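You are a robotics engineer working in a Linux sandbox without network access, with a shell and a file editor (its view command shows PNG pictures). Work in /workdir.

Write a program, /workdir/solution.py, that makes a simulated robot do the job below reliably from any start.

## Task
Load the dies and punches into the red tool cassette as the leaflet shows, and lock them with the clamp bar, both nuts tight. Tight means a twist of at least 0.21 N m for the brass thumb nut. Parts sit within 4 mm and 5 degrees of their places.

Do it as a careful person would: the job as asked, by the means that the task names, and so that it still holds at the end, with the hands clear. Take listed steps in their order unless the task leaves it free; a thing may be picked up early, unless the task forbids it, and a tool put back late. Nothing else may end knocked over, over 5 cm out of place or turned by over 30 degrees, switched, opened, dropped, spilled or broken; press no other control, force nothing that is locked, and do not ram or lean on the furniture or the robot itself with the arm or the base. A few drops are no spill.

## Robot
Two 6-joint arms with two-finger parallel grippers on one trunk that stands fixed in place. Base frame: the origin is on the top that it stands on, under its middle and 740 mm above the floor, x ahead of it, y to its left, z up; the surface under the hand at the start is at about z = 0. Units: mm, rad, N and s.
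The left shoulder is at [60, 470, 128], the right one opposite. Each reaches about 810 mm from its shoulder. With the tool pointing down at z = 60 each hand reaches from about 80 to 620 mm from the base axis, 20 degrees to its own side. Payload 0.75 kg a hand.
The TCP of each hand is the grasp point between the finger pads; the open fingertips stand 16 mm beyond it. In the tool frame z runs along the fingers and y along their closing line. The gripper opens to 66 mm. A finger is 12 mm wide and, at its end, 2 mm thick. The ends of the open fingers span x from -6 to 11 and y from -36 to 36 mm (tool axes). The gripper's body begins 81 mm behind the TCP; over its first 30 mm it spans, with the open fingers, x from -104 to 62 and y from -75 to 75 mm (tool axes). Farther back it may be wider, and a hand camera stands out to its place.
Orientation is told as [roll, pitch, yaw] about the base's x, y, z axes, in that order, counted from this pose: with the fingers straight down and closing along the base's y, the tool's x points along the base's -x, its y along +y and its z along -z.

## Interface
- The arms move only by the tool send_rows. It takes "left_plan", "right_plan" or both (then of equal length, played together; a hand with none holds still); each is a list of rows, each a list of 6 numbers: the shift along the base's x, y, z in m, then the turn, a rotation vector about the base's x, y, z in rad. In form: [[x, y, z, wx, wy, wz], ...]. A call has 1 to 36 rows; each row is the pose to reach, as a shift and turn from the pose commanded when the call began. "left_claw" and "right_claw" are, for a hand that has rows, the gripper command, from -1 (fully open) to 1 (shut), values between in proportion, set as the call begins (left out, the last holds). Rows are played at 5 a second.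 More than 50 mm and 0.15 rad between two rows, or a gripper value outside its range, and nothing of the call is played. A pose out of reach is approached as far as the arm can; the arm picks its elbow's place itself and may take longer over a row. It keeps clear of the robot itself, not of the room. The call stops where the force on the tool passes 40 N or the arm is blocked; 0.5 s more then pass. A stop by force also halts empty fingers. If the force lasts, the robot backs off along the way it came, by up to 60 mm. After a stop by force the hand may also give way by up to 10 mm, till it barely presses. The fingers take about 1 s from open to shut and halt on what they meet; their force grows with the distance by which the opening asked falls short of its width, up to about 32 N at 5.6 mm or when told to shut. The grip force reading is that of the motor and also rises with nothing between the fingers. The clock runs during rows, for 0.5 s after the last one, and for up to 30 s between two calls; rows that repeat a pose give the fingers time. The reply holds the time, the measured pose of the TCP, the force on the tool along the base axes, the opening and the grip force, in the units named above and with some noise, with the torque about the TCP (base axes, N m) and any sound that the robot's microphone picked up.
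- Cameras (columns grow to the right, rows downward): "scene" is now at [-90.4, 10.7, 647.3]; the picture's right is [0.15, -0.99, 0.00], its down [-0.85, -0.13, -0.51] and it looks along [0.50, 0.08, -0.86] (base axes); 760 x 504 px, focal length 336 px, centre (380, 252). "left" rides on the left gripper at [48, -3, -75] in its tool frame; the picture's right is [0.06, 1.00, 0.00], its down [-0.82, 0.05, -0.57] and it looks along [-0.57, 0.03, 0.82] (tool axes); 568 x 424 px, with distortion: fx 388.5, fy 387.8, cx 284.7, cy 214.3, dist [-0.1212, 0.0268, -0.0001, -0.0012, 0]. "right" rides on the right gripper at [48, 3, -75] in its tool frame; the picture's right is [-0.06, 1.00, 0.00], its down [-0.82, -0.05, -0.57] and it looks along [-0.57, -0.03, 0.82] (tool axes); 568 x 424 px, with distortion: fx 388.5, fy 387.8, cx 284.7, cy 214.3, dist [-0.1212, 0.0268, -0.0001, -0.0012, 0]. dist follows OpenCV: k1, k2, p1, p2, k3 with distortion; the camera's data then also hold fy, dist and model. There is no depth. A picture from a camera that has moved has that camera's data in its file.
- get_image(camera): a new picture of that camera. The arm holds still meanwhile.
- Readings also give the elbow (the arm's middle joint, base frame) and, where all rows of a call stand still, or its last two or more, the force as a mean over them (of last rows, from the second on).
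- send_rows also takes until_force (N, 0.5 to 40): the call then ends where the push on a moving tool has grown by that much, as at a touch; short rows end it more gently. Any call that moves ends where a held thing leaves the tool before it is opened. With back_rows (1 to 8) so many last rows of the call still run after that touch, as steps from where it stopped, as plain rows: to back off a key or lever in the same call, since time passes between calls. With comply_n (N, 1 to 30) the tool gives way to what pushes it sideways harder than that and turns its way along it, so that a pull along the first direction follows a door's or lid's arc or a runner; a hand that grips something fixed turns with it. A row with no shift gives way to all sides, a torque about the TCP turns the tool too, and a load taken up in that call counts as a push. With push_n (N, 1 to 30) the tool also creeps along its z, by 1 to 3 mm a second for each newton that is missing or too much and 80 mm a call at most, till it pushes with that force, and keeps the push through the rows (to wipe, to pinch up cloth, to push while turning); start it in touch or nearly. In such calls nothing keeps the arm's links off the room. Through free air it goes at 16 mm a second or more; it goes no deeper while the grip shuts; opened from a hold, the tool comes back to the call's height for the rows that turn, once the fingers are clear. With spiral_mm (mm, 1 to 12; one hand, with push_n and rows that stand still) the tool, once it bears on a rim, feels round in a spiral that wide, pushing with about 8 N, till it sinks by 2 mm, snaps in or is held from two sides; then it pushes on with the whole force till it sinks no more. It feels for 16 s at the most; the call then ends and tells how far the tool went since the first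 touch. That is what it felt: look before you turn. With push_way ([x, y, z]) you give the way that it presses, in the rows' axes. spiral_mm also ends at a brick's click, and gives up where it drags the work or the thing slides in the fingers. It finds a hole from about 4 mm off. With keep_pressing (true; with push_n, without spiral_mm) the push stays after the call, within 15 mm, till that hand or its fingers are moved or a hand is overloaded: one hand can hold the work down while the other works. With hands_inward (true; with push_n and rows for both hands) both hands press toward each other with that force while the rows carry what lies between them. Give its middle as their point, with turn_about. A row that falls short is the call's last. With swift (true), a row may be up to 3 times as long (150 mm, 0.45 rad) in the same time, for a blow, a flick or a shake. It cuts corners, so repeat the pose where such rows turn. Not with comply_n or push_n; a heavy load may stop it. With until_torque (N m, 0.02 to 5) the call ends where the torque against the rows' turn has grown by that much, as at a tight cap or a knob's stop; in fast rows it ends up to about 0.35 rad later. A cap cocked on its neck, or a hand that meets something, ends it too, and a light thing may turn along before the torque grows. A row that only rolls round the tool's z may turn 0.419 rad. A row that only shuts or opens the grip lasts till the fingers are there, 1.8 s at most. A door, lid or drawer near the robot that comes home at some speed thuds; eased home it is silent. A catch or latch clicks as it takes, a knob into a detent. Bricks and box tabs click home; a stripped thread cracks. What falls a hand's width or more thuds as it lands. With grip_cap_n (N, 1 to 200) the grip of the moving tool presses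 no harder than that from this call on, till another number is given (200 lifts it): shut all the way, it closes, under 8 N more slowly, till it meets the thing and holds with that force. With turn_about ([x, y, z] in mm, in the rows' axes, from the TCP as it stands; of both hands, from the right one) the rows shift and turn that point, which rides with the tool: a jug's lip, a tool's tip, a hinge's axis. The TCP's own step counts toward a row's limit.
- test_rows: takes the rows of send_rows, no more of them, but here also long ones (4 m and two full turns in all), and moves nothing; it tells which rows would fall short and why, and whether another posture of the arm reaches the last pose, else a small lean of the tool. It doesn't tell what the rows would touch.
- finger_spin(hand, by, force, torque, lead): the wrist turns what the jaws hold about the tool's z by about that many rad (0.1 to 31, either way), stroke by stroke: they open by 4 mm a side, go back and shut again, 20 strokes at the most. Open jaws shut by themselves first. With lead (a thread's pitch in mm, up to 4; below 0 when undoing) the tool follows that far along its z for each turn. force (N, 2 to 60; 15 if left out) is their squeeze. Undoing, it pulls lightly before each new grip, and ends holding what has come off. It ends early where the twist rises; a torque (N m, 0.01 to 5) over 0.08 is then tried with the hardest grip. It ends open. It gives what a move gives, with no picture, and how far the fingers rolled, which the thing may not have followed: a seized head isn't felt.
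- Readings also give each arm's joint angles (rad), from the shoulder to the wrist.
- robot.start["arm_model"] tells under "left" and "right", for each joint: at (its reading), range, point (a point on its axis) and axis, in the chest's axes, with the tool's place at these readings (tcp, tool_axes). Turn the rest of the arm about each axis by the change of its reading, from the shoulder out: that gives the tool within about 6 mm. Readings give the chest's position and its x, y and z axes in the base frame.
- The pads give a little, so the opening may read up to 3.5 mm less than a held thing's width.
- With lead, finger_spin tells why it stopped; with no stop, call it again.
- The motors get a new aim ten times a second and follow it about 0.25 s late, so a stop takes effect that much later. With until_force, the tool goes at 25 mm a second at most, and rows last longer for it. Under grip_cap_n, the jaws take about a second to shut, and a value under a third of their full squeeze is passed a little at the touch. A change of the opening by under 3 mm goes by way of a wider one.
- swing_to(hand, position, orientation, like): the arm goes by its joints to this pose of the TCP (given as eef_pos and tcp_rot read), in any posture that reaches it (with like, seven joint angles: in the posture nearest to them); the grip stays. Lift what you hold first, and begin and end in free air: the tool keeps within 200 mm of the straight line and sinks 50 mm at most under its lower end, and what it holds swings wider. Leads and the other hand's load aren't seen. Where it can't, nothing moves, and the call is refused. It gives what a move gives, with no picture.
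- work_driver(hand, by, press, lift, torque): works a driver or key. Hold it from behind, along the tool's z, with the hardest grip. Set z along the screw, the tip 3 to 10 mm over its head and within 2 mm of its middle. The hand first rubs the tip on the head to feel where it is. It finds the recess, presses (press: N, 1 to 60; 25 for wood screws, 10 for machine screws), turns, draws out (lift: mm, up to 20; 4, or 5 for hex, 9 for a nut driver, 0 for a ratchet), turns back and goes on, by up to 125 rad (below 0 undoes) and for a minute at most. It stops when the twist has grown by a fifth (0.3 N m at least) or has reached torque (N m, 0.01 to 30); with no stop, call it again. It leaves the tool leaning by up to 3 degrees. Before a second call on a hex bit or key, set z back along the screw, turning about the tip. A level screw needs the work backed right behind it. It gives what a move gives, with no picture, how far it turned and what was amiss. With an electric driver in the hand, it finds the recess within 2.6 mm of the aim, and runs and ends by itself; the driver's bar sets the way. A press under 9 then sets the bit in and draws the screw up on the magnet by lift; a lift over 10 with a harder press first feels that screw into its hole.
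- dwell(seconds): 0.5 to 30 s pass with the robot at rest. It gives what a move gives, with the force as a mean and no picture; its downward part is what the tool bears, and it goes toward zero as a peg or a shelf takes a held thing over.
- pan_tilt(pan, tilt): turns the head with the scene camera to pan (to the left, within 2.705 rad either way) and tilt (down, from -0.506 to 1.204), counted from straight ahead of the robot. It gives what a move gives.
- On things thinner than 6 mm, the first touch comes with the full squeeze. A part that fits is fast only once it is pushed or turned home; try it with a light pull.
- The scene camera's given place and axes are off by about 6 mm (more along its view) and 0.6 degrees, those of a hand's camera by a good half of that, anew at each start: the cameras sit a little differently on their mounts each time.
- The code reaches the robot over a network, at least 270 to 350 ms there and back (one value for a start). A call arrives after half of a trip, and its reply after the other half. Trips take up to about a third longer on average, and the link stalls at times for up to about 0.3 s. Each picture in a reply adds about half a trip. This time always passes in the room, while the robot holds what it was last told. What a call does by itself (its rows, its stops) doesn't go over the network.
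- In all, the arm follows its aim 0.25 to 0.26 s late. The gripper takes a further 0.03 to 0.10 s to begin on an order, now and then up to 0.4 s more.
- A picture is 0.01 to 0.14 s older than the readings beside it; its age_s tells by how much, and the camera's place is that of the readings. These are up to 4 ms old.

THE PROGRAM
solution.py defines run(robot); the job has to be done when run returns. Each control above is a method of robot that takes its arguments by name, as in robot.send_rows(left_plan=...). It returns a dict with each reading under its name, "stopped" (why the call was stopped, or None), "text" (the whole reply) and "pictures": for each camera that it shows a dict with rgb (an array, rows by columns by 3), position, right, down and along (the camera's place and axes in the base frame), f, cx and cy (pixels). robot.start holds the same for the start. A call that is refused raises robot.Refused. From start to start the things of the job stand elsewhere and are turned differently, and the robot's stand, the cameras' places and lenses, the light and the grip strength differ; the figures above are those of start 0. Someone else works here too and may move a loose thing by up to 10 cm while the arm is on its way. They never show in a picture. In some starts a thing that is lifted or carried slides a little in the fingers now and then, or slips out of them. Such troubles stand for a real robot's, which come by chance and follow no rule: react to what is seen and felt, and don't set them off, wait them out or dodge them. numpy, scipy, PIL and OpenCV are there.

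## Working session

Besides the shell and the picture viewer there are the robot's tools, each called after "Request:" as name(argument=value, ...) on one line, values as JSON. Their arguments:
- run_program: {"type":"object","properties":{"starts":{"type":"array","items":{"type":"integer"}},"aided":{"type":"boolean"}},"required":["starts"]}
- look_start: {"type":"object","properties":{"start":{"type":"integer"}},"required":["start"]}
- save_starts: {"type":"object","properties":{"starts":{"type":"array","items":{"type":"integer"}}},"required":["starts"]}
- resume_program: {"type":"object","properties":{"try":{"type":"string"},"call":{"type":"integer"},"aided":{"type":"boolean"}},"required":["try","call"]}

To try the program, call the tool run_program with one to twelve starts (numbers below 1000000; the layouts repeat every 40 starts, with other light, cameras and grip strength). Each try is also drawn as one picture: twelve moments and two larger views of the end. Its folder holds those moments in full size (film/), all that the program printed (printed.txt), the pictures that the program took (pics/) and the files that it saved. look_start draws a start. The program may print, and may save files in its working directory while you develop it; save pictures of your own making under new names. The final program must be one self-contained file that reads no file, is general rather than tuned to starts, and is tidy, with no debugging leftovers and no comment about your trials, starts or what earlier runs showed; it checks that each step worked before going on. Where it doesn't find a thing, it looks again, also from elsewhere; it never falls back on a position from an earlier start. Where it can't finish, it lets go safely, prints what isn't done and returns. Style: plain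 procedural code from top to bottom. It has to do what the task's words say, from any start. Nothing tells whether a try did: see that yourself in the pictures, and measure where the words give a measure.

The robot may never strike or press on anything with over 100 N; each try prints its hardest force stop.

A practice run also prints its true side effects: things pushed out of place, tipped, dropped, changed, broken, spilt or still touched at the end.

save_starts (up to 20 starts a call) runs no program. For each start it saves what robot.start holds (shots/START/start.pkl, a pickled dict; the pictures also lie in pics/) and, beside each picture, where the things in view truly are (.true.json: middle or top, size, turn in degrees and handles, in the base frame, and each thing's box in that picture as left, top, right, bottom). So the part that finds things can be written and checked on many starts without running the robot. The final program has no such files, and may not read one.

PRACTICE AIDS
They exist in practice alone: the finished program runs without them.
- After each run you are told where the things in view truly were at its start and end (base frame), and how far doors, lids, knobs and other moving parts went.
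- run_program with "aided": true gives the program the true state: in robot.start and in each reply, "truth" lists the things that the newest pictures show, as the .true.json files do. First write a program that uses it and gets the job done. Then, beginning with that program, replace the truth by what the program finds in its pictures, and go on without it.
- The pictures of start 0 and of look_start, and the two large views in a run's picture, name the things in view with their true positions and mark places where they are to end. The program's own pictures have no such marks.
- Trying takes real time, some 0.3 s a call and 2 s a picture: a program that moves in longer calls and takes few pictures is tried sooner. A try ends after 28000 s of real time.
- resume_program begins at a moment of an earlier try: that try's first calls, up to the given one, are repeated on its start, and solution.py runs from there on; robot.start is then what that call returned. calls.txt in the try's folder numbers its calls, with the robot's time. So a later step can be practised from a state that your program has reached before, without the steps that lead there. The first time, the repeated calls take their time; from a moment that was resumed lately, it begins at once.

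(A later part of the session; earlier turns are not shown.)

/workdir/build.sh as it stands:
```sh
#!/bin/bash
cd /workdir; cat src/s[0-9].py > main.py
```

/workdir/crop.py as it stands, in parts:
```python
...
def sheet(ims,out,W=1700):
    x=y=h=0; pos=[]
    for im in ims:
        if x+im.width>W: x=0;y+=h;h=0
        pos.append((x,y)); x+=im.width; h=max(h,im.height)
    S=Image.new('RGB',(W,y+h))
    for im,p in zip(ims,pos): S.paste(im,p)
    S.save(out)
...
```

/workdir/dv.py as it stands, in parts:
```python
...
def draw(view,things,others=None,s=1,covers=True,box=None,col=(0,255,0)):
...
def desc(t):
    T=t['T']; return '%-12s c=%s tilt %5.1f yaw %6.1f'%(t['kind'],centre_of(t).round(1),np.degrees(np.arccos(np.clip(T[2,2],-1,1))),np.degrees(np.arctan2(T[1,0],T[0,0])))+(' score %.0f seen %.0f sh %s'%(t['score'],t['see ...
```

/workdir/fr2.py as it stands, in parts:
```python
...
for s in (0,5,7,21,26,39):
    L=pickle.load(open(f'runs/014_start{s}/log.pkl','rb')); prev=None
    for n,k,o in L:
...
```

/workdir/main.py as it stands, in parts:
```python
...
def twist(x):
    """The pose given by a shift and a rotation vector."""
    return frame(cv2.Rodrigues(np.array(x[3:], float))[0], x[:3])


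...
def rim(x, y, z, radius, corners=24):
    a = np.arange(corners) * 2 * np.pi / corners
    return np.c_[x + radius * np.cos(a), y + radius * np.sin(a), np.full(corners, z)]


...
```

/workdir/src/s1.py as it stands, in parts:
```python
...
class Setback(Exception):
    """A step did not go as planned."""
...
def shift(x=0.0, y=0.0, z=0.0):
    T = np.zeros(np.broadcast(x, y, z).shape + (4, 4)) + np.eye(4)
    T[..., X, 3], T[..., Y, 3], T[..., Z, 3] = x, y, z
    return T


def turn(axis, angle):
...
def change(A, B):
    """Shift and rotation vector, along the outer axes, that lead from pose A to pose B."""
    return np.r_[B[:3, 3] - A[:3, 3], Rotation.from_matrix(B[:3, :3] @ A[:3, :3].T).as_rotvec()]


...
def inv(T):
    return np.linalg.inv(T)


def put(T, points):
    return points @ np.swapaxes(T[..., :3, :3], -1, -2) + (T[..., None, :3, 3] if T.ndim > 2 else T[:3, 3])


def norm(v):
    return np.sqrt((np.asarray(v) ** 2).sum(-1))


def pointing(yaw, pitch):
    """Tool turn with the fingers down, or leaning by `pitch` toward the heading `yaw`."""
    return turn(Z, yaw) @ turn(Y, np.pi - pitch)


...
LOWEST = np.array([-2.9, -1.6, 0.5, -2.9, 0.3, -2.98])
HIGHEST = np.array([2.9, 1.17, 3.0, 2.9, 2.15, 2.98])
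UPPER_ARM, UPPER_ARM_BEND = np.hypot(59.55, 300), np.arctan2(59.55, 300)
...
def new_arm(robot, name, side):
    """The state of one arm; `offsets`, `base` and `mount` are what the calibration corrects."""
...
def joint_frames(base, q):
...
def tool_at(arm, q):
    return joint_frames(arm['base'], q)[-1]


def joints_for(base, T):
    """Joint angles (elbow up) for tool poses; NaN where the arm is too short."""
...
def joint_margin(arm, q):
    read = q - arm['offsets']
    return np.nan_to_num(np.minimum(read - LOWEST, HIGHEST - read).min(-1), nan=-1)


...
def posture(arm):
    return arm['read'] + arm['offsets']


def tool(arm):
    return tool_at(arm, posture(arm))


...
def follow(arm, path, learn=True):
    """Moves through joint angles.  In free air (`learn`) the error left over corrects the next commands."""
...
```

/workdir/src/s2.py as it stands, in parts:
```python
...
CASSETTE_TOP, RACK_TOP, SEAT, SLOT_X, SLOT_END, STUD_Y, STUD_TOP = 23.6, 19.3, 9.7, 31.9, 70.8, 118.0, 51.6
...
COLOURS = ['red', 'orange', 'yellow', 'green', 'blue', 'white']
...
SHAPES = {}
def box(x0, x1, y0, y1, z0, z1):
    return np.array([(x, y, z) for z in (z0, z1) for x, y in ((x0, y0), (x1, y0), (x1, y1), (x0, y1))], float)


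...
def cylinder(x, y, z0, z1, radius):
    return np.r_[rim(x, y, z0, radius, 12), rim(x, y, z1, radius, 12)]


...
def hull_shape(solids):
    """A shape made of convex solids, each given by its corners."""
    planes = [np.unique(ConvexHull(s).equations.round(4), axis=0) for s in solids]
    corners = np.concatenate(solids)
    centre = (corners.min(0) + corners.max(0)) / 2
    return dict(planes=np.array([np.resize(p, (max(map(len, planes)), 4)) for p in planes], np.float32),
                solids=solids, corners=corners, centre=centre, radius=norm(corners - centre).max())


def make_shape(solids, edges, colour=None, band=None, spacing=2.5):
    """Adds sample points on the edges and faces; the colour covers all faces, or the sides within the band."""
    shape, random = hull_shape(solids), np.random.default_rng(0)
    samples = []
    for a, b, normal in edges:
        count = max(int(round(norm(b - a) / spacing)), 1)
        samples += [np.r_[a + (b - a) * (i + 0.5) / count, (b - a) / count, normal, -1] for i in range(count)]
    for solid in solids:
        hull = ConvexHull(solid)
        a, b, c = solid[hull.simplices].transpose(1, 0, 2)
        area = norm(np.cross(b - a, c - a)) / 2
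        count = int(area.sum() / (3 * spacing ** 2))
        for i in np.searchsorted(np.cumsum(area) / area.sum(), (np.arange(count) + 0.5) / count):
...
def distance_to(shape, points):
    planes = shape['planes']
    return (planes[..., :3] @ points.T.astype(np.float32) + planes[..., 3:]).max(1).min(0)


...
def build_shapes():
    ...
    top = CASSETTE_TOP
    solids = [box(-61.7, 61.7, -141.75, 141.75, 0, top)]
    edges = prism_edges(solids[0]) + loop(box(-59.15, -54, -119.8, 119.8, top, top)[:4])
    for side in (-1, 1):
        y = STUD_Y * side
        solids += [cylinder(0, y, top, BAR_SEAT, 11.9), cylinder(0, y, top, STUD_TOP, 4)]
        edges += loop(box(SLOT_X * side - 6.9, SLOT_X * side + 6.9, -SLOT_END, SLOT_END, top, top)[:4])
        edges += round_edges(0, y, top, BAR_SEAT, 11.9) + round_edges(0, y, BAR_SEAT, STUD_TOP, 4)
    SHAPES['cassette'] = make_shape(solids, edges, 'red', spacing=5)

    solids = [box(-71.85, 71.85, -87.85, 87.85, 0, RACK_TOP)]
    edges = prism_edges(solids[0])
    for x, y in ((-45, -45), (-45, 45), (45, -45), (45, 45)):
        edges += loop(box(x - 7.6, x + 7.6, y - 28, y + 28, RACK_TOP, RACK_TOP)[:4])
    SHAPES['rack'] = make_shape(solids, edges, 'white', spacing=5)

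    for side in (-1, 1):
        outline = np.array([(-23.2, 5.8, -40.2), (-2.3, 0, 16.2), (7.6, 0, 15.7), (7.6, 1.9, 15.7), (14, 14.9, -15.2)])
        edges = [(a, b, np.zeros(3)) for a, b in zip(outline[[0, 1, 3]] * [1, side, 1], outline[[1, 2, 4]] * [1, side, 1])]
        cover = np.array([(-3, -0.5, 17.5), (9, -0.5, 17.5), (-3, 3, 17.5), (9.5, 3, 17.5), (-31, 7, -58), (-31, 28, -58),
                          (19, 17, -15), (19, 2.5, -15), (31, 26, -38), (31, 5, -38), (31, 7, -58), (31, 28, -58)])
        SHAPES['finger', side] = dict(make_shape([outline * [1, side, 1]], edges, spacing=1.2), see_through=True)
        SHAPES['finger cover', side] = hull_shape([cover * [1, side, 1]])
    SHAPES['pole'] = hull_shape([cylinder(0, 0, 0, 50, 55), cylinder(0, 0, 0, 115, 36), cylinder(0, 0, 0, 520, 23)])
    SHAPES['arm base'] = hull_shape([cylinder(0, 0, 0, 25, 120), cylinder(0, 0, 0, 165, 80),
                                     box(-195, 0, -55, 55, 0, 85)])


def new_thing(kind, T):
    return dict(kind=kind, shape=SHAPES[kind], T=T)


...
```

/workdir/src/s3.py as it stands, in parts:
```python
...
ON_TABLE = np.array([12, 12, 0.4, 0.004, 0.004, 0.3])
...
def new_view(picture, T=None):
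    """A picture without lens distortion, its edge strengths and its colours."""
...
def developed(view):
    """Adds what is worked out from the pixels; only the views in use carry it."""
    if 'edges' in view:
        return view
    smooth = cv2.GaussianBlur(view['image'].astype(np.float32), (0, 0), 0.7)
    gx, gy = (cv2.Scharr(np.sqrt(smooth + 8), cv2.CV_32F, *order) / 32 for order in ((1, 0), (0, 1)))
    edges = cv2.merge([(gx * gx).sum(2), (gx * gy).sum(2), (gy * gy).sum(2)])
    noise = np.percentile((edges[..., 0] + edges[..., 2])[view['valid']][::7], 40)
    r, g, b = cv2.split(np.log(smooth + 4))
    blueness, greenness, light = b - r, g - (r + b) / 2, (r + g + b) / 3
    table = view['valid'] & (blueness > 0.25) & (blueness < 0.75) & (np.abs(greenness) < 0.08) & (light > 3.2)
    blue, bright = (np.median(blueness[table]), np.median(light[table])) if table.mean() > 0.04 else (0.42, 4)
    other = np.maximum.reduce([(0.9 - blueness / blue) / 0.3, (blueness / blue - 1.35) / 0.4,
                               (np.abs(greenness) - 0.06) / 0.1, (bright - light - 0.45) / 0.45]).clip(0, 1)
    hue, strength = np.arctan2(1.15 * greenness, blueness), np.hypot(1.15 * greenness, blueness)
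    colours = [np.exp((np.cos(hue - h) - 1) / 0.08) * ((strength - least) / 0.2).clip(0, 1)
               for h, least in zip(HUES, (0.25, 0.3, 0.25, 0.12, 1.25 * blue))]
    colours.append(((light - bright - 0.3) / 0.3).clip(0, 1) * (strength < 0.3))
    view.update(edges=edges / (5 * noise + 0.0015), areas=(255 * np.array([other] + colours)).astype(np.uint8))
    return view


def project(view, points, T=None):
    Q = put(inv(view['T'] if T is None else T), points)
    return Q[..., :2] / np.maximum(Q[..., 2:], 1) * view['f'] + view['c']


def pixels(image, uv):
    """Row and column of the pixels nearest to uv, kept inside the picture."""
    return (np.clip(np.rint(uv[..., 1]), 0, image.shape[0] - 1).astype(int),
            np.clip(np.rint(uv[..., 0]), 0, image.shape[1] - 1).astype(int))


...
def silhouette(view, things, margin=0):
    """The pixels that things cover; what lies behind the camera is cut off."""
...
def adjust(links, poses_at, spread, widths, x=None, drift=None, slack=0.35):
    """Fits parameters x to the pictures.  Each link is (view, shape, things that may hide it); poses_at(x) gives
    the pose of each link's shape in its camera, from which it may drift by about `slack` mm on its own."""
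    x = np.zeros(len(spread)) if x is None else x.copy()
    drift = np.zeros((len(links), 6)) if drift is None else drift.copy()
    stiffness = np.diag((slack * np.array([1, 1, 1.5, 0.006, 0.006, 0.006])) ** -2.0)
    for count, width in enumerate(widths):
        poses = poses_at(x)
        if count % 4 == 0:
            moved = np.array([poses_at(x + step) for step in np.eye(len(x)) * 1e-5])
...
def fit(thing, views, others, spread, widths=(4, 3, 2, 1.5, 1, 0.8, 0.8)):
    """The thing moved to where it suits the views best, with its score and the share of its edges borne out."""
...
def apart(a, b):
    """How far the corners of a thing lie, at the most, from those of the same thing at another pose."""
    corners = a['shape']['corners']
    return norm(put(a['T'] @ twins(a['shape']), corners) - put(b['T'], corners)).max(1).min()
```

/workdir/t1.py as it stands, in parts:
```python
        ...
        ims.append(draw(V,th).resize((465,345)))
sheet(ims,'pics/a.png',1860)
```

Request:
run_program(starts=[0])

```text
start 0: the program ran to its end; ended at 18 s after 20 calls; force stops 0; side effects: none; picture: runs/023_start0/film.png
truly, at the start (base frame, mm): green-banded die middle [211.0, 476.0, 17.0], turned 12.0 degrees; red-banded die middle [323.0, 212.0, 10.0], turned -63.0 degrees; blue-banded die middle [345.0, 485.0, 17.0], turned -14.0 degrees; yellow-banded die middle [145.0, 205.0, 30.0], turned 171.0 degrees; ear punch middle [469.0, -227.0, 40.0], turned -63.0 degrees; orange-banded punch middle [452.0, -343.0, 40.0], turned -121.0 degrees; blue-banded punch middle [127.0, -145.0, 40.0], turned 12.0 degrees; ear punch middle [423.0, -149.0, 40.0], turned -160.0 degrees; clamp bar middle [409.0, 67.0, 47.0], turned -80.0 degrees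; brass thumb nut middle [452.0, 264.0, 9.0], turned 44.0 degrees; brass thumb nut middle [333.0, -139.0, 9.0], turned -40.0 degrees; leaflet middle [598.0, 96.0, 133.0], turned -93.0 degrees; ring binder middle [620.0, 560.0, 159.0], turned -88.0 degrees
truly, at the end (base frame, mm): green-banded die middle [211.0, 476.0, 17.0], turned 12.0 degrees; red-banded die middle [323.0, 212.0, 10.0], turned -63.0 degrees; blue-banded die middle [345.0, 485.0, 17.0], turned -14.0 degrees; yellow-banded die middle [145.0, 205.0, 30.0], turned 171.0 degrees; ear punch middle [469.0, -227.0, 40.0], turned -63.0 degrees; orange-banded punch middle [452.0, -343.0, 40.0], turned -121.0 degrees; blue-banded punch middle [127.0, -145.0, 40.0], turned 12.0 degrees; ear punch middle [423.0, -149.0, 40.0], turned -160.0 degrees; clamp bar middle [409.0, 67.0, 47.0], turned -80.0 degrees; brass thumb nut middle [452.0, 264.0, 9.0], turned 44.0 degrees; brass thumb nut middle [333.0, -139.0, 9.0], turned -40.0 degrees; ring binder middle [620.0, 560.0, 159.0], turned -88.0 degrees; pen pot middle [690.0, -470.0, 49.0], turned -90.0 degrees
1.3 [ 0.31 -0.27  1.6  -0.    1.31  0.01]
    every row is in reach
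    every row is in reach
1.6 [ 0.3  -0.27  1.6   0.    1.6  -0.  ]
    every row is in reach
    every row is in reach
1.8 [ 0.3  -0.28  1.6  -0.    1.79 -0.  ]
    every row is in reach
    every row is in reach
2.0 [ 0.3  -0.28  1.6  -0.    1.99 -0.  ]
    every row is in reach
    every row is in reach
2.15 [ 0.3  -0.28  1.6  -0.    2.14 -0.  ]
    every row is in reach
    every row is in reach
q5 sweep
    right hand would fall short: row 13, 14, 15, 16 (row 13: joint 5 at its end (1 is at the shoulder); short by 11.0 mm and 0.052 rad; no clear posture reaches the last pose from here; it does with the tool turned by [-0.401, 0.262, 0.192] rad about the base axes)
elbow sweep
    right hand would fall short: row 13, 14, 15, 16, 17, 18 (row 13: the arm would meet the robot's body; short by 4.0 mm and 0.017 rad; no clear posture reaches the last pose from here)
{'at': [0.93026, 0.4311, 0.0, 0.95365, -0.00087, 1.76924, 0.92782], 'range': [[-3.05433, 3.05433], [-1.81514, 1.22173], [0.0, 0.0], [0.03491, 3.10669], [-3.05433, 3.05433], [-1.8326, 2.19911], [-3.05433, 3.05433]], 'point': [[60.0, -470.0, -48.0], [60.0, -470.0, 0.0], [60.0, -470.0, 0.0], [167.3, -326.1, 247.7], [284.7, -168.5, 284.7], [343.5, -89.7, 303.2], [342.8, -90.8, 198.4]], 'axis': [[0.0, 0.0, 1.0], [-0.8017, 0.5977, 0.0], [0.0, 0.0, 0.0], [-0.8017, 0.5977, 0.0], [0.5874, 0.7879, 0.185], [-0.8016, 0.5978, -0.0009], [-0.0067, -0.0105, -0.9999]], 'slides': [False, False, False, False, False, False, False], 'tcp': [342.2, -91.8, 103.5], 'tool_axes': [[-1.0, -0.0014, 0.0059], [-0.0015, 0.9999, -0.0105], [-0.0059, -0.0105, -0.9999]]}
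```

```bash
cd /workdir; python3 - <<'E'
s=open('src/s1.py').read()
s=s.replace("HIGHEST = np.array([2.9, 1.17, 3.0, 2.9, 2.15, 2.98])","HIGHEST = np.array([2.9, 1.17, 2.8, 2.9, 2.12, 2.98])")
s=s.replace("""    read = q - arm['offsets']
    return np.nan_to_num(np.minimum(read - LOWEST, HIGHEST - read).min(-1), nan=-1)
""","""    \"\"\"The angle left to the nearest limit, or to the hand folding back on the forearm.\"\"\"
    read = q - arm['offsets']
    folding = np.maximum(1.8 - q[..., 4], 2.2 - np.abs(q[..., 5]))
    return np.nan_to_num(np.minimum(np.minimum(read - LOWEST, HIGHEST - read).min(-1), folding), nan=-1)
""")
open('src/s1.py','w').write(s)

s=open('src/s2.py').read()
s=s.replace("""    return dict(planes=np.array([np.resize(p, (max(map(len, planes)), 4)) for p in planes], np.float32),
                solids=solids, corners=corners, centre=centre, radius=norm(corners - centre).max())
""","""    return dict(planes=np.array([np.resize(p, (max(map(len, planes)), 4)) for p in planes], np.float32),
                solids=solids, corners=corners, centre=centre, radius=norm(corners - centre).max(),
                half=corners.max(0) - centre)


def skin_points(solids, spacing):
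    \"\"\"Points all over the surfaces of convex solids, corners first, about `spacing` apart.\"\"\"
    steps = np.linspace(0, 1, 25)
    shares = np.array([(a, b, 1 - a - b) for a in steps for b in steps if a + b < 1.001])
    points = np.concatenate(solids + [(shares @ solid[ConvexHull(solid).simplices]).reshape(-1, 3) for solid in solids])
    chosen, gaps, corners = [], np.full(len(points), np.inf), sum(map(len, solids))
    while gaps.max() > spacing or gaps[:corners].max() > spacing / 3:
        chosen.append(gaps[:corners].argmax() if gaps[:corners].max() > spacing / 3 else gaps.argmax())
        gaps = np.minimum(gaps, norm(points - points[chosen[-1]]))
    return points[chosen]
""")
s=s.replace("""        cover = np.array([(-3, -0.5, 17.5), (9, -0.5, 17.5), (-3, 3, 17.5), (9.5, 3, 17.5), (-31, 7, -58), (-31, 28, -58),
                          (19, 17, -15), (19, 2.5, -15), (31, 26, -38), (31, 5, -38), (31, 7, -58), (31, 28, -58)])
""","""        cover = np.array([(-4, -1, 17.5), (9, -1, 17.5), (-4, 3, 17.5), (9.5, 3, 17.5), (-33, 5, -58), (-33, 28, -58),
                          (19, 17, -15), (19, 2, -15), (31, 26, -38), (31, 4, -38), (31, 6, -58), (31, 28, -58)])
""")
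s=s.replace("""    SHAPES['pole'] =""","""    tip = np.r_[box(-2.5, 7.8, 0, 2, 16.2, 16.2)[:4], box(-14, 14.2, 3, 15, -15, -15)[:4], box(-20, 17, 4.5, 20, -28, -28)[:4]]
    SHAPES['finger skin'] = np.r_[skin_points([tip], 4.5), skin_points([box(-28, 32, 5, 25, -72, -28)], 10)]
    SHAPES['hand'] = hull_shape([box(-22, 22, -75, 75, -100, -72), box(22, 62, -12, 12, -100, -70),
                                 box(-120, -22, -37, 37, -145, -94), box(-45, 45, -45, 45, -230, -81)])
    SHAPES['hand skin'] = skin_points(SHAPES['hand']['solids'], 20)
    SHAPES['upper arm'] = hull_shape([box(-50, 100, -55, 55, -40, 340)])
    SHAPES['forearm'] = hull_shape([box(-45, 45, -50, 50, -40, 330)])
    SHAPES['unknown'] = hull_shape([cylinder(0, 0, 0, 100, 45)])
    SHAPES['pole'] =""")
open('src/s2.py','w').write(s)

s=open('src/s3.py').read()
s=s.replace("""    other = np.maximum.reduce([(0.9 - blueness / blue) / 0.3, (blueness / blue - 1.35) / 0.4,
                               (np.abs(greenness) - 0.06) / 0.1, (bright - light - 0.45) / 0.45]).clip(0, 1)
""","""    shade = cv2.morphologyEx(light, cv2.MORPH_CLOSE, np.ones((2 * int(30 * view['f'] / view['T'][Z, 3]) + 1,) * 2))
    other = np.maximum.reduce([(0.9 - blueness / blue) / 0.3, (blueness / blue - 1.35) / 0.4,
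                               (np.abs(greenness) - 0.06) / 0.1,
                               (np.minimum(shade, bright) - light - 0.4) / 0.45]).clip(0, 1)
""")
open('src/s3.py','w').write(s)
E
cat > src/s4.py <<'E'
# ------------------------------------------------------------------------------------- keeping clear

HOME = (250, 450, 280)


def body_of(arm, q):
    frames = joint_frames(arm['base'], q)
    return [new_thing('upper arm', frames[1]), new_thing('forearm', frames[2]), new_thing('hand', frames[5])]


def fingers_of(arm, kind='finger cover'):
    return [new_thing((kind, side), tool(arm) @ shift(y=side * arm['opening'] / 2)) for side in (1, -1)]


def other_arm(w, arm):
    return next(other for other in w['arms'] if other is not arm)


def things_about(w, *but):
    """All that stands on the table, except the given things."""
    return [thing for thing in w['room'] + [w['cassette']] + w['racks'] + w['parts'] + w['unknown']
            if not any(thing is other for other in but)]


def clearance(points, radii, things, table=True):
    """For each set of points (poses x points x 3), the least gap of balls around them to things and table."""
    gaps = (points[..., Z] - radii).min(-1) if table else np.full(len(points), 99.0)
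    low, high = points.min(1), points.max(1)
    reach = 30 + np.max(radii)
    for thing in things:
        shape = thing['shape']
        corners = put(thing['T'], shape['corners'])
        rows = np.flatnonzero(np.maximum(low - corners.max(0), corners.min(0) - high).max(1) < reach)
        local = put(inv(thing['T']), points[rows])
        row, point = np.nonzero((np.abs(local - shape['centre']) - shape['half']).max(-1) < 30 + radii)
        np.minimum.at(gaps, rows[row], distance_to(shape, local[row, point]) - radii[point] - thing.get('berth', 0))
    return gaps


def arm_clearance(arm, q, opening, things):
    """For postures q, the least gap of the fingers, and of the hand and links less a margin for their size."""
    frames = joint_frames(arm['base'], q)
    finger, hand = SHAPES['finger skin'] + [0, opening / 2, 0], SHAPES['hand skin']
    upper, fore = np.linspace([10, 0, 190], [55, 0, 300], 4), np.linspace([0, 0, 40], [0, 0, 300], 8)
    points = np.concatenate([put(frames[5], np.r_[finger, finger * [1, -1, 1], hand]), put(frames[1], upper),
                             put(frames[2], fore)], 1)
    return clearance(points, np.repeat([0.0, 7, 58, 48], [2 * len(finger), len(hand), 4, 8]), things)


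def part_clearance(shape, poses, things, table=True):
    if 'skin' not in shape:
        shape['skin'] = skin_points(shape['solids'], 1.8 * shape['spacing'] + 2)
    return clearance(put(poses, shape['skin']), np.zeros(len(shape['skin'])), things, table)


def way_is_clear(arm, a, b, things, ends):
    """Whether the joints can go straight from a to b.  Near the `ends` (pose, gap) the gap asked for shrinks."""
    poses = tool_at(arm, np.array([a, b]))
    count = int(max(norm(poses[1, :3, 3] - poses[0, :3, 3]) / 14, np.abs(b - a).max() / 0.07)) + 2
    q = np.linspace(a, b, count)
    poses = tool_at(arm, q)
    needed = np.min([np.minimum(gap - 2 + 0.12 * norm(poses[:, :3, 3] - T[:3, 3]), 18) for T, gap in ends], 0)
    return joint_margin(arm, q).min() > -0.05 and (gaps_at(arm, q, things) > needed).all()


def gaps_at(arm, q, things):
    gaps = arm_clearance(arm, q, arm['opening'], things)
    if arm['held']:
        gaps = np.minimum(gaps, part_clearance(arm['held']['shape'], tool_at(arm, q) @ arm['held']['grip'], things))
    return gaps


def detours(arm, q):
    """The posture itself, then postures above it and drawn in toward the shoulder."""
    raised = joints_for(arm['base'], shift(z=[25, 55, 90, 140, 200]) @ tool_at(arm, q))
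    drawn_in = np.array([q[0], -0.45, 1.85, 0, 1.6, q[5]])
    found = np.r_[raised, [q + share * (drawn_in - q) for share in (0.15, 0.3, 0.6, 1)]]
    return [q] + list(found[(joint_margin(arm, found) > 0) & (np.abs(found - q)[:, 3:].max(1) < 1.8)])


def effort(arm, a, b):
    """A measure of the way between postures, in mm."""
    return (np.abs(b - a) * [350, 350, 250, 50, 60, 30]).sum(-1)


def plan_way(w, arm, start, goal):
    """The shortest of a few ways, through up to two further postures, that keeps clear of everything."""
    other = other_arm(w, arm)
    things = things_about(w) + [dict(part, berth=20) for part in body_of(other, posture(other)) + fingers_of(other)]
    ends = list(zip(tool_at(arm, np.array([start, goal])), gaps_at(arm, np.array([start, goal]), things)))
    firsts, lasts, clear = detours(arm, start), detours(arm, goal), {}
    ways = [[start, a, b, goal] for a in firsts for b in lasts]
    for way in sorted(ways, key=lambda way: effort(arm, np.array(way[:-1]), np.array(way[1:])).sum()):
        for a, b in (way[:2], way[2:], way[1:3]):
            if (id(a), id(b)) not in clear:
                clear[id(a), id(b)] = a is b or way_is_clear(arm, a, b, things, ends)
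            if not clear[id(a), id(b)]:
                break
        else:
            return way
    return None


def travel(w, arm, goal):
    """Brings the arm to a posture, gently if it holds something, and slows down toward the end."""
    way = plan_way(w, arm, posture(arm), goal)
    if way is None:
        raise Setback('the %s arm finds no clear way' % arm['name'])
    path = []
    for a, b in zip(way, way[1:]):
        if a is not b:
            move = change(tool_at(arm, a), tool_at(arm, b))
            rows = max(norm(move[:3]) / 36, norm(move[3:]) / 0.11, np.abs(b - a).max() / 0.11) * (1.3 if arm['held'] else 1)
            speeds = np.r_[0.5, np.ones(int(rows)), 0.5, 0.2]
            path += [a + (b - a) * share for share in np.cumsum(speeds) / speeds.sum()]
    follow(arm, path)


def home_of(arm):
    return joints_for(arm['base'], shift(*np.multiply(HOME, [1, arm['side'], 1])) @ pointing(0, 0))


def park(w, arm):
    if np.abs(posture(arm) - home_of(arm)).max() > 0.12:
        travel(w, arm, home_of(arm))


def take_over(w, arm):
    """Makes this the arm at work: the other one gets out of the way."""
    park(w, other_arm(w, arm))


E
cat > src/s5.py <<'E'
# --------------------------------------------------------------------------------------------- looking

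CELL = 3.0
GROUND = np.stack(np.meshgrid(np.arange(-330, 930, CELL), np.arange(-840, 840, CELL), indexing='ij'), -1)


def disc(diameter):
    return cv2.getStructuringElement(cv2.MORPH_ELLIPSE, (2 * int(diameter / 2) + 1,) * 2)


def from_above(view, mask, z):
    """A mask of the picture laid out on the level z, in the cells of GROUND."""
    uv = project(view, np.dstack([GROUND, np.full(GROUND.shape[:2], z)]).reshape(-1, 3))
    return (mask & view['valid'])[pixels(mask, uv)].reshape(GROUND.shape[:2]).astype(np.uint8)


def patches(mask, least):
    """The places of the connected patches of a ground mask that cover at least so many square mm."""
    count, labels, stats, _ = cv2.connectedComponentsWithStats(mask)
    return [GROUND[labels == i].astype(np.float32) for i in range(1, count) if stats[i, 4] * CELL ** 2 >= least]


def coloured(view, colour):
    return developed(view)['areas'][1 + COLOURS.index(colour)] > 110


def find_plates(view, kind):
    """Cassettes or racks in a view from above, found by their colour and size, best first."""
    shape, found = SHAPES[kind], []
    size = 2 * shape['half'][:2]
    mask = from_above(view, coloured(view, shape['colour']), RACK_TOP)
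    mask = cv2.morphologyEx(cv2.morphologyEx(mask, cv2.MORPH_CLOSE, disc(7)), cv2.MORPH_OPEN, disc(11))
    for patch in patches(mask, 0.45 * size.prod()):
        centre, sides, angle = cv2.minAreaRect(patch)
        if np.abs(np.sort(sides) / size - 1).max() < 0.3:
            yaw = np.radians(angle + (90 if sides[0] > sides[1] else 0))
            guesses = [new_thing(kind, shift(*centre) @ turn(Z, yaw + half)) for half in (0, np.pi)]
            found.append(max((fit(guess, [view], [], ON_TABLE) for guess in guesses), key=lambda plate: plate['score']))
    return sorted((plate for plate in found if plate['shares'][0] > 0.4), key=lambda plate: -plate['score'])


def find_room(w, view):
    """Takes the table's edges for walls, and whatever large thing hides the table for a tall block."""
    table = cv2.morphologyEx(from_above(view, developed(view)['areas'][0] < 128, 0), cv2.MORPH_OPEN, disc(7))
    centre, sides, angle = cv2.minAreaRect(np.concatenate(patches(table, 4000)))
    T, (a, b) = shift(*centre) @ turn(Z, np.radians(angle)), np.array(sides) / 2
    walls = [box(*span, 0, 900) for span in ((a, a + 300, -b, b), (-a - 300, -a, -b, b), (-a, a, b, b + 300),
                                             (-a, a, -b - 300, -b))]
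    w['table'] = dict(T=T, half=np.array([a, b]))
    w['room'] += [dict(kind='wall', shape=hull_shape([wall]), T=T, berth=3) for wall in walls]
    known = silhouette(view, view['covers'] + [w['cassette']] + w['racks'] + w['room'][:3], 4)
    hidden = from_above(view, (view['areas'][0] >= 128) & ~known, 0) * on_table(w, GROUND, 6)
    white = from_above(view, coloured(view, 'white'), 0)
    for patch in patches(cv2.morphologyEx(hidden.astype(np.uint8), cv2.MORPH_OPEN, np.ones((25, 25))), 6000):
        foot = cv2.convexHull(patch)[:, 0]
        paper = white[tuple(np.rint((patch - GROUND[0, 0]) / CELL).astype(int).T)].mean() > 0.4
        behind = np.r_[foot, foot + (foot - view['T'][:2, 3]) * 0.3]
        top = behind + [140 * paper, 0]
        solid = np.r_[np.c_[behind, np.zeros(len(behind))], np.c_[top, np.full(len(top), 330)]]
        w['room'].append(dict(kind='block', shape=hull_shape([solid]), T=np.eye(4), berth=3))


def on_table(w, places, margin):
    local = (places[..., :2] - w['table']['T'][:2, 3]) @ w['table']['T'][:2, :2]
    return (np.abs(local) < w['table']['half'] - margin).all(-1)


def scene_view(w):
    view = new_view(w['robot'].get_image(camera='scene')['pictures']['scene'])
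    view['given'], view['T'] = view['T'], view['T'] @ w['scene error']
    view['covers'] = [part for arm in w['arms'] for part in body_of(arm, posture(arm)) + fingers_of(arm)]
    return view


def hand_view(w, arm):
    picture = w['robot'].get_image(camera=arm['name'])['pictures'][arm['name']]
    view = new_view(picture, tool(arm) @ arm['mount'])
    other = other_arm(w, arm)
    view.update(arm=arm, read=arm['read'], opening=arm['opening'],
                covers=fingers_of(arm) + body_of(other, posture(other)) + fingers_of(other))
    return view


E
./build.sh; cat > t2.py <<'E'
from dv import *
from PIL import ImageDraw
t0=time.time(); build_shapes(); print(time.time()-t0,len(SHAPES['finger skin']),len(SHAPES['hand skin']))
ims=[]
for s in (0,5,7,21,26,39):
    L=pickle.load(open(f'runs/014_start{s}/log.pkl','rb'))
    class R:
        start=L[3][2]
        def get_image(camera): return L[4][2]
    w=dict(robot=R,arms=[new_arm(R,'left',1),new_arm(R,'right',-1)],parts=[],unknown=[]); w['scene error']=np.eye(4)
    w['room']=[new_thing('pole',np.eye(4))]+[new_thing('arm base',shift(60,470*k)) for k in (1,-1)]
    t0=time.time(); V=scene_view(w)
    c=find_plates(V,'cassette'); w['cassette']=c[0]; w['racks']=find_plates(V,'rack')
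    find_room(w,V); print(s,'%.2fs'%(time.time()-t0),w['table']['T'][:2,3],w['table']['half'])
    for t in c+w['racks']: print('   ',desc(t))
    print('   ',[(t['name'],t['centre'],t['yaw']) for t in L[4][2]['truth'] if t['name'] in('leaflet','ring binder')])
    uv=project(V,np.dstack([GROUND,np.zeros(GROUND.shape[:2])]).reshape(-1,3)); G=V['image'][pixels(V['valid'],uv)].reshape(*GROUND.shape[:2],3)
    G=(255*(G/255.)**.6).astype(np.uint8)
    m=from_above(V,silhouette(V,V['covers']+w['room'][:3]),0); G[(m-cv2.erode(m,np.ones((3,3))))>0]=(255,0,255)
    for t in w['room'][3:]:
        P=put(t['T'],t['shape']['corners']); P=P[P[:,2]<1]; h=cv2.convexHull(np.rint((P[:,:2]-GROUND[0,0])/CELL)[:,::-1].astype(np.int32).copy()); cv2.polylines(G,[h],True,(0,255,0))
    ims.append(Image.fromarray(G[::-1,::-1].copy()))
sheet(ims,'pics/a.png',1700)
E
python3 t2.py | cut -c1-1500
```

```text
0.6806190013885498 160 158
0 0.49s [351.29  32.15] [637.17 433.76]
    cassette     c=[291.9  26.6  25.2] tilt   0.2 yaw   -0.3 score 263 seen 373 sh [0.7  0.   0.85]
    rack         c=[302.9 323.2   9.5] tilt   0.0 yaw  179.8 score 186 seen 214 sh [0.81 0.   0.87]
    rack         c=[ 298.7 -267.7    9.4] tilt   0.3 yaw   -0.2 score 179 seen 217 sh [0.75 0.   0.89]
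    [('ring binder', [620.0, 560.0, 159.0], -88.0)]
5 0.47s [358.6  -74.09] [446.09 654.79]
    cassette     c=[295.7 -74.3  26.5] tilt   0.4 yaw    0.2 score 256 seen 382 sh [0.67 0.   0.83]
    rack         c=[304.3 229.5  10. ] tilt   0.5 yaw    0.5 score 193 seen 224 sh [0.77 0.   0.9 ]
    rack         c=[ 307.8 -378.3   10.1] tilt   0.5 yaw -179.8 score 183 seen 216 sh [0.8  0.   0.85]
    [('ring binder', [620.0, 460.0, 159.0], -88.0)]
7 0.41s [355.5  48. ] [442.5 648. ]
    cassette     c=[293.2  39.9  26.1] tilt   0.2 yaw    0.1 score 375 seen 438 sh [0.76 0.   0.91]
    rack         c=[303.1 341.2  10. ] tilt   0.5 yaw -179.8 score 253 seen 251 sh [0.89 0.   0.87]
    rack         c=[ 303.1 -259.6    9.7] tilt   0.1 yaw    0.1 score 248 seen 254 sh [0.83 0.   0.91]
    [('ring binder', [620.0, 560.0, 159.0], -88.0)]
21 0.44s [304.23 -17.54] [656.   447.57]
    cassette     c=[242.5 -24.9  26.7] tilt   0.5 yaw   -0.7 score 280 seen 406 sh [0.64 0.   0.87]
    rack         c=[ 248.9 -327.    10.2] tilt   0.5 yaw   -0.7 score 202 seen 234 sh [0.75 0.   0.91]
    rack         c=[256.2 280.6  10.3] tilt   0.8 yaw   -0.4 score 174 seen 235 sh [0.63 0.   0.9 ]
    [('ring binder', [570.0, 510.0, 159.0], -88.0)]
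26 0.42s [337.04  25.15] [434.92 641.82]
    cassette     c=[279.8  29.2  25.5] tilt   0.1 yaw    0.1 score 324 seen 410 sh [0.74 0.   0.86]
    rack         c=[288.2 326.7   9.4] tilt   0.3 yaw  179.9 score 229 seen 235 sh [0.87 0.   0.88]
    rack         c=[ 289.7 -269.4    9.8] tilt   0.2 yaw -180.0 score 226 seen 239 sh [0.82 0.   0.91]
    [('ring binder', [620.0, 560.0, 159.0], -88.0)]
39 0.41s [337.5  39. ] [427.5 636. ]
    cassette     c=[282.9  33.6  25.1] tilt   0.5 yaw   -0.5 score 254 seen 365 sh [0.68 0.   0.88]
    rack         c=[293.8 329.9   9.4] tilt   0.3 yaw   -0.4 score 186 seen 209 sh [0.84 0.   0.87]
    rack         c=[ 289.6 -259.9    9.3] tilt   0.5 yaw  179.8 score 166 seen 213 sh [0.72 0.   0.89]
    [('ring binder', [620.0, 560.0, 159.0], -88.0)]
```

View /workdir/pics/a.png

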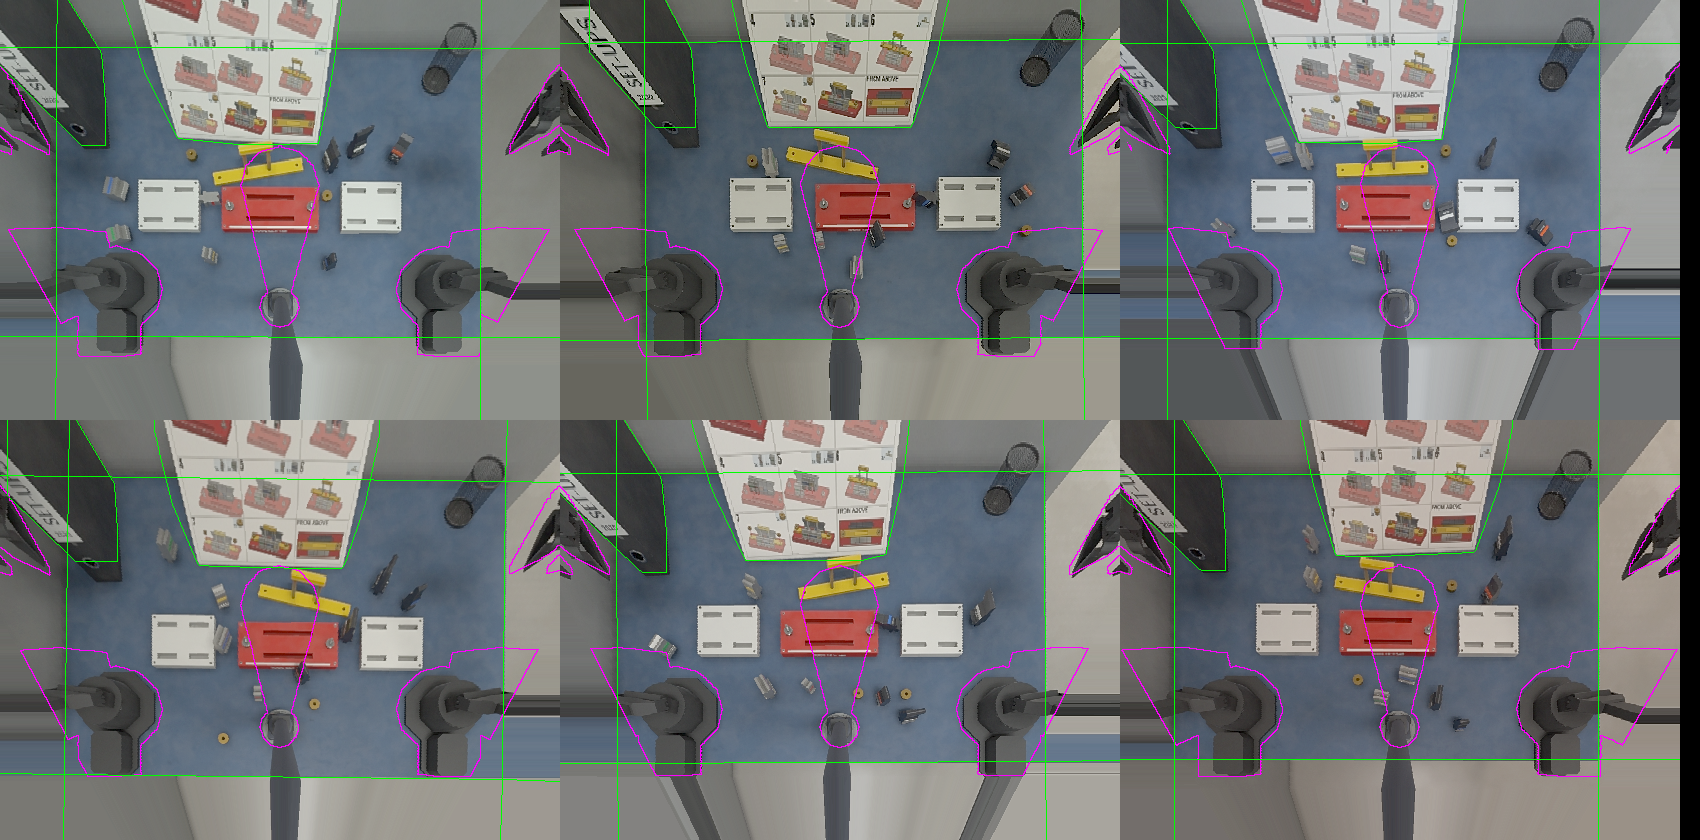

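```bash
cd /workdir; ls runs/023_start0/film; python3 - <<'E'
from PIL import Image
import glob
from crop import sheet
fs=sorted(glob.glob('runs/023_start0/film/*'))
ims=[Image.open(fs[i]).convert('RGB') for i in (3,-2,-1)]
print([i.size for i in ims])
sheet([i.point(lambda v:int(255*(v/255)**.7)) for i in ims],'pics/a.png',1700)
E
```

```text
00_0s.png
01_0s.png
02_6s.png
03_6s.png
04_6s.png
05_12s.png
06_12s.png
07_17s.png
08_17s.png
09_17s.png
10_18s.png
11_18s.png
[(640, 400), (640, 400), (640, 400)]
```

View /workdir/pics/a.png

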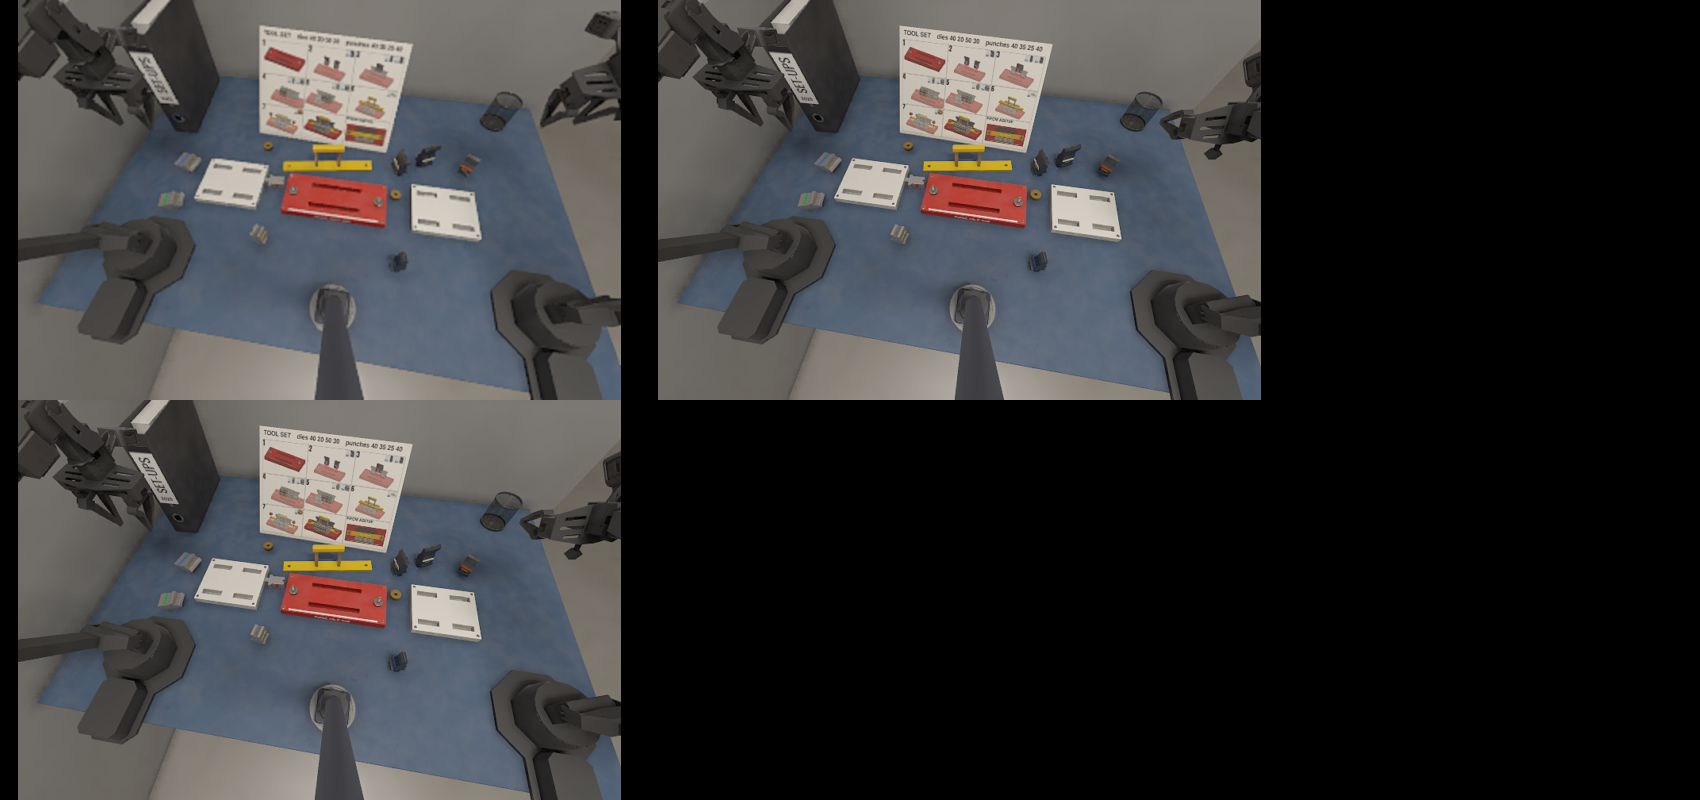

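```bash
cd /workdir; cat >> dv.py <<'E'
def old_views(f,hand,cal=None):
    L=pickle.load(open(f,'rb')); out=[]
    for i,(n,k,o) in enumerate(L):
        if 'clock' in o: last=o
        if n=='get_image' and k['camera']==hand: out.append((last,o))
    return out
def cal0(a):
    import dev2
    c=dev2.CAL[a['name']]; a['offsets']=np.radians(c[0])*([-1,1,1,-1,1,-1] if a['side']>0 else 1); a['base']=twist(np.array(c[1]))@a['base']; a['mount']=a['mount']@twist(np.array(c[2]))
def outline(im,view,things,col=(255,255,0),s=1):
    im=np.array(im)
    for t in things:
        m=silhouette(view,[t]).astype(np.uint8); m=cv2.resize(m,im.shape[1::-1],interpolation=cv2.INTER_NEAREST); im[(m-cv2.erode(m,np.ones((3,3))))>0]=col
    return Image.fromarray(im)
E
cat > t2.py <<'E'
from dv import *
build_shapes()
ims=[]
up=np.array([-130.,0,600])
pole=dict(shape=hull_shape([cylinder(0,0,0,12,55),cylinder(0,0,0,100,36),np.r_[rim(0,0,80,22,12),rim(*up,22,12)]]),T=np.eye(4))
for hand,side in (('left',1),('right',-1)):
  for last,o in old_views('runs/014_start0/log.pkl',hand):
    class R: start=last
    a=new_arm(R,hand,side); cal0(a); V=new_view(o['pictures'][hand],tool(a)@a['mount'])
    Q=put(inv(V['T']),np.array([[0,0,50.],[60,470,50],[60,-470,50]])); uv=project(V,np.array([[0,0,50.],[60,470,50],[60,-470,50]]))
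    if ((Q[:,2]>0)&(uv>-30).all(1)&(uv<[650,490]).all(1)).any():
        ims.append(outline(draw(V,[]),V,[pole]+[new_thing('arm base',shift(60,470*k)) for k in (1,-1)]))
print(len(ims))
sheet(ims[:6],'pics/a.png',1860)
E
python3 t2.py | cut -c1-1500
```

```text
10
```

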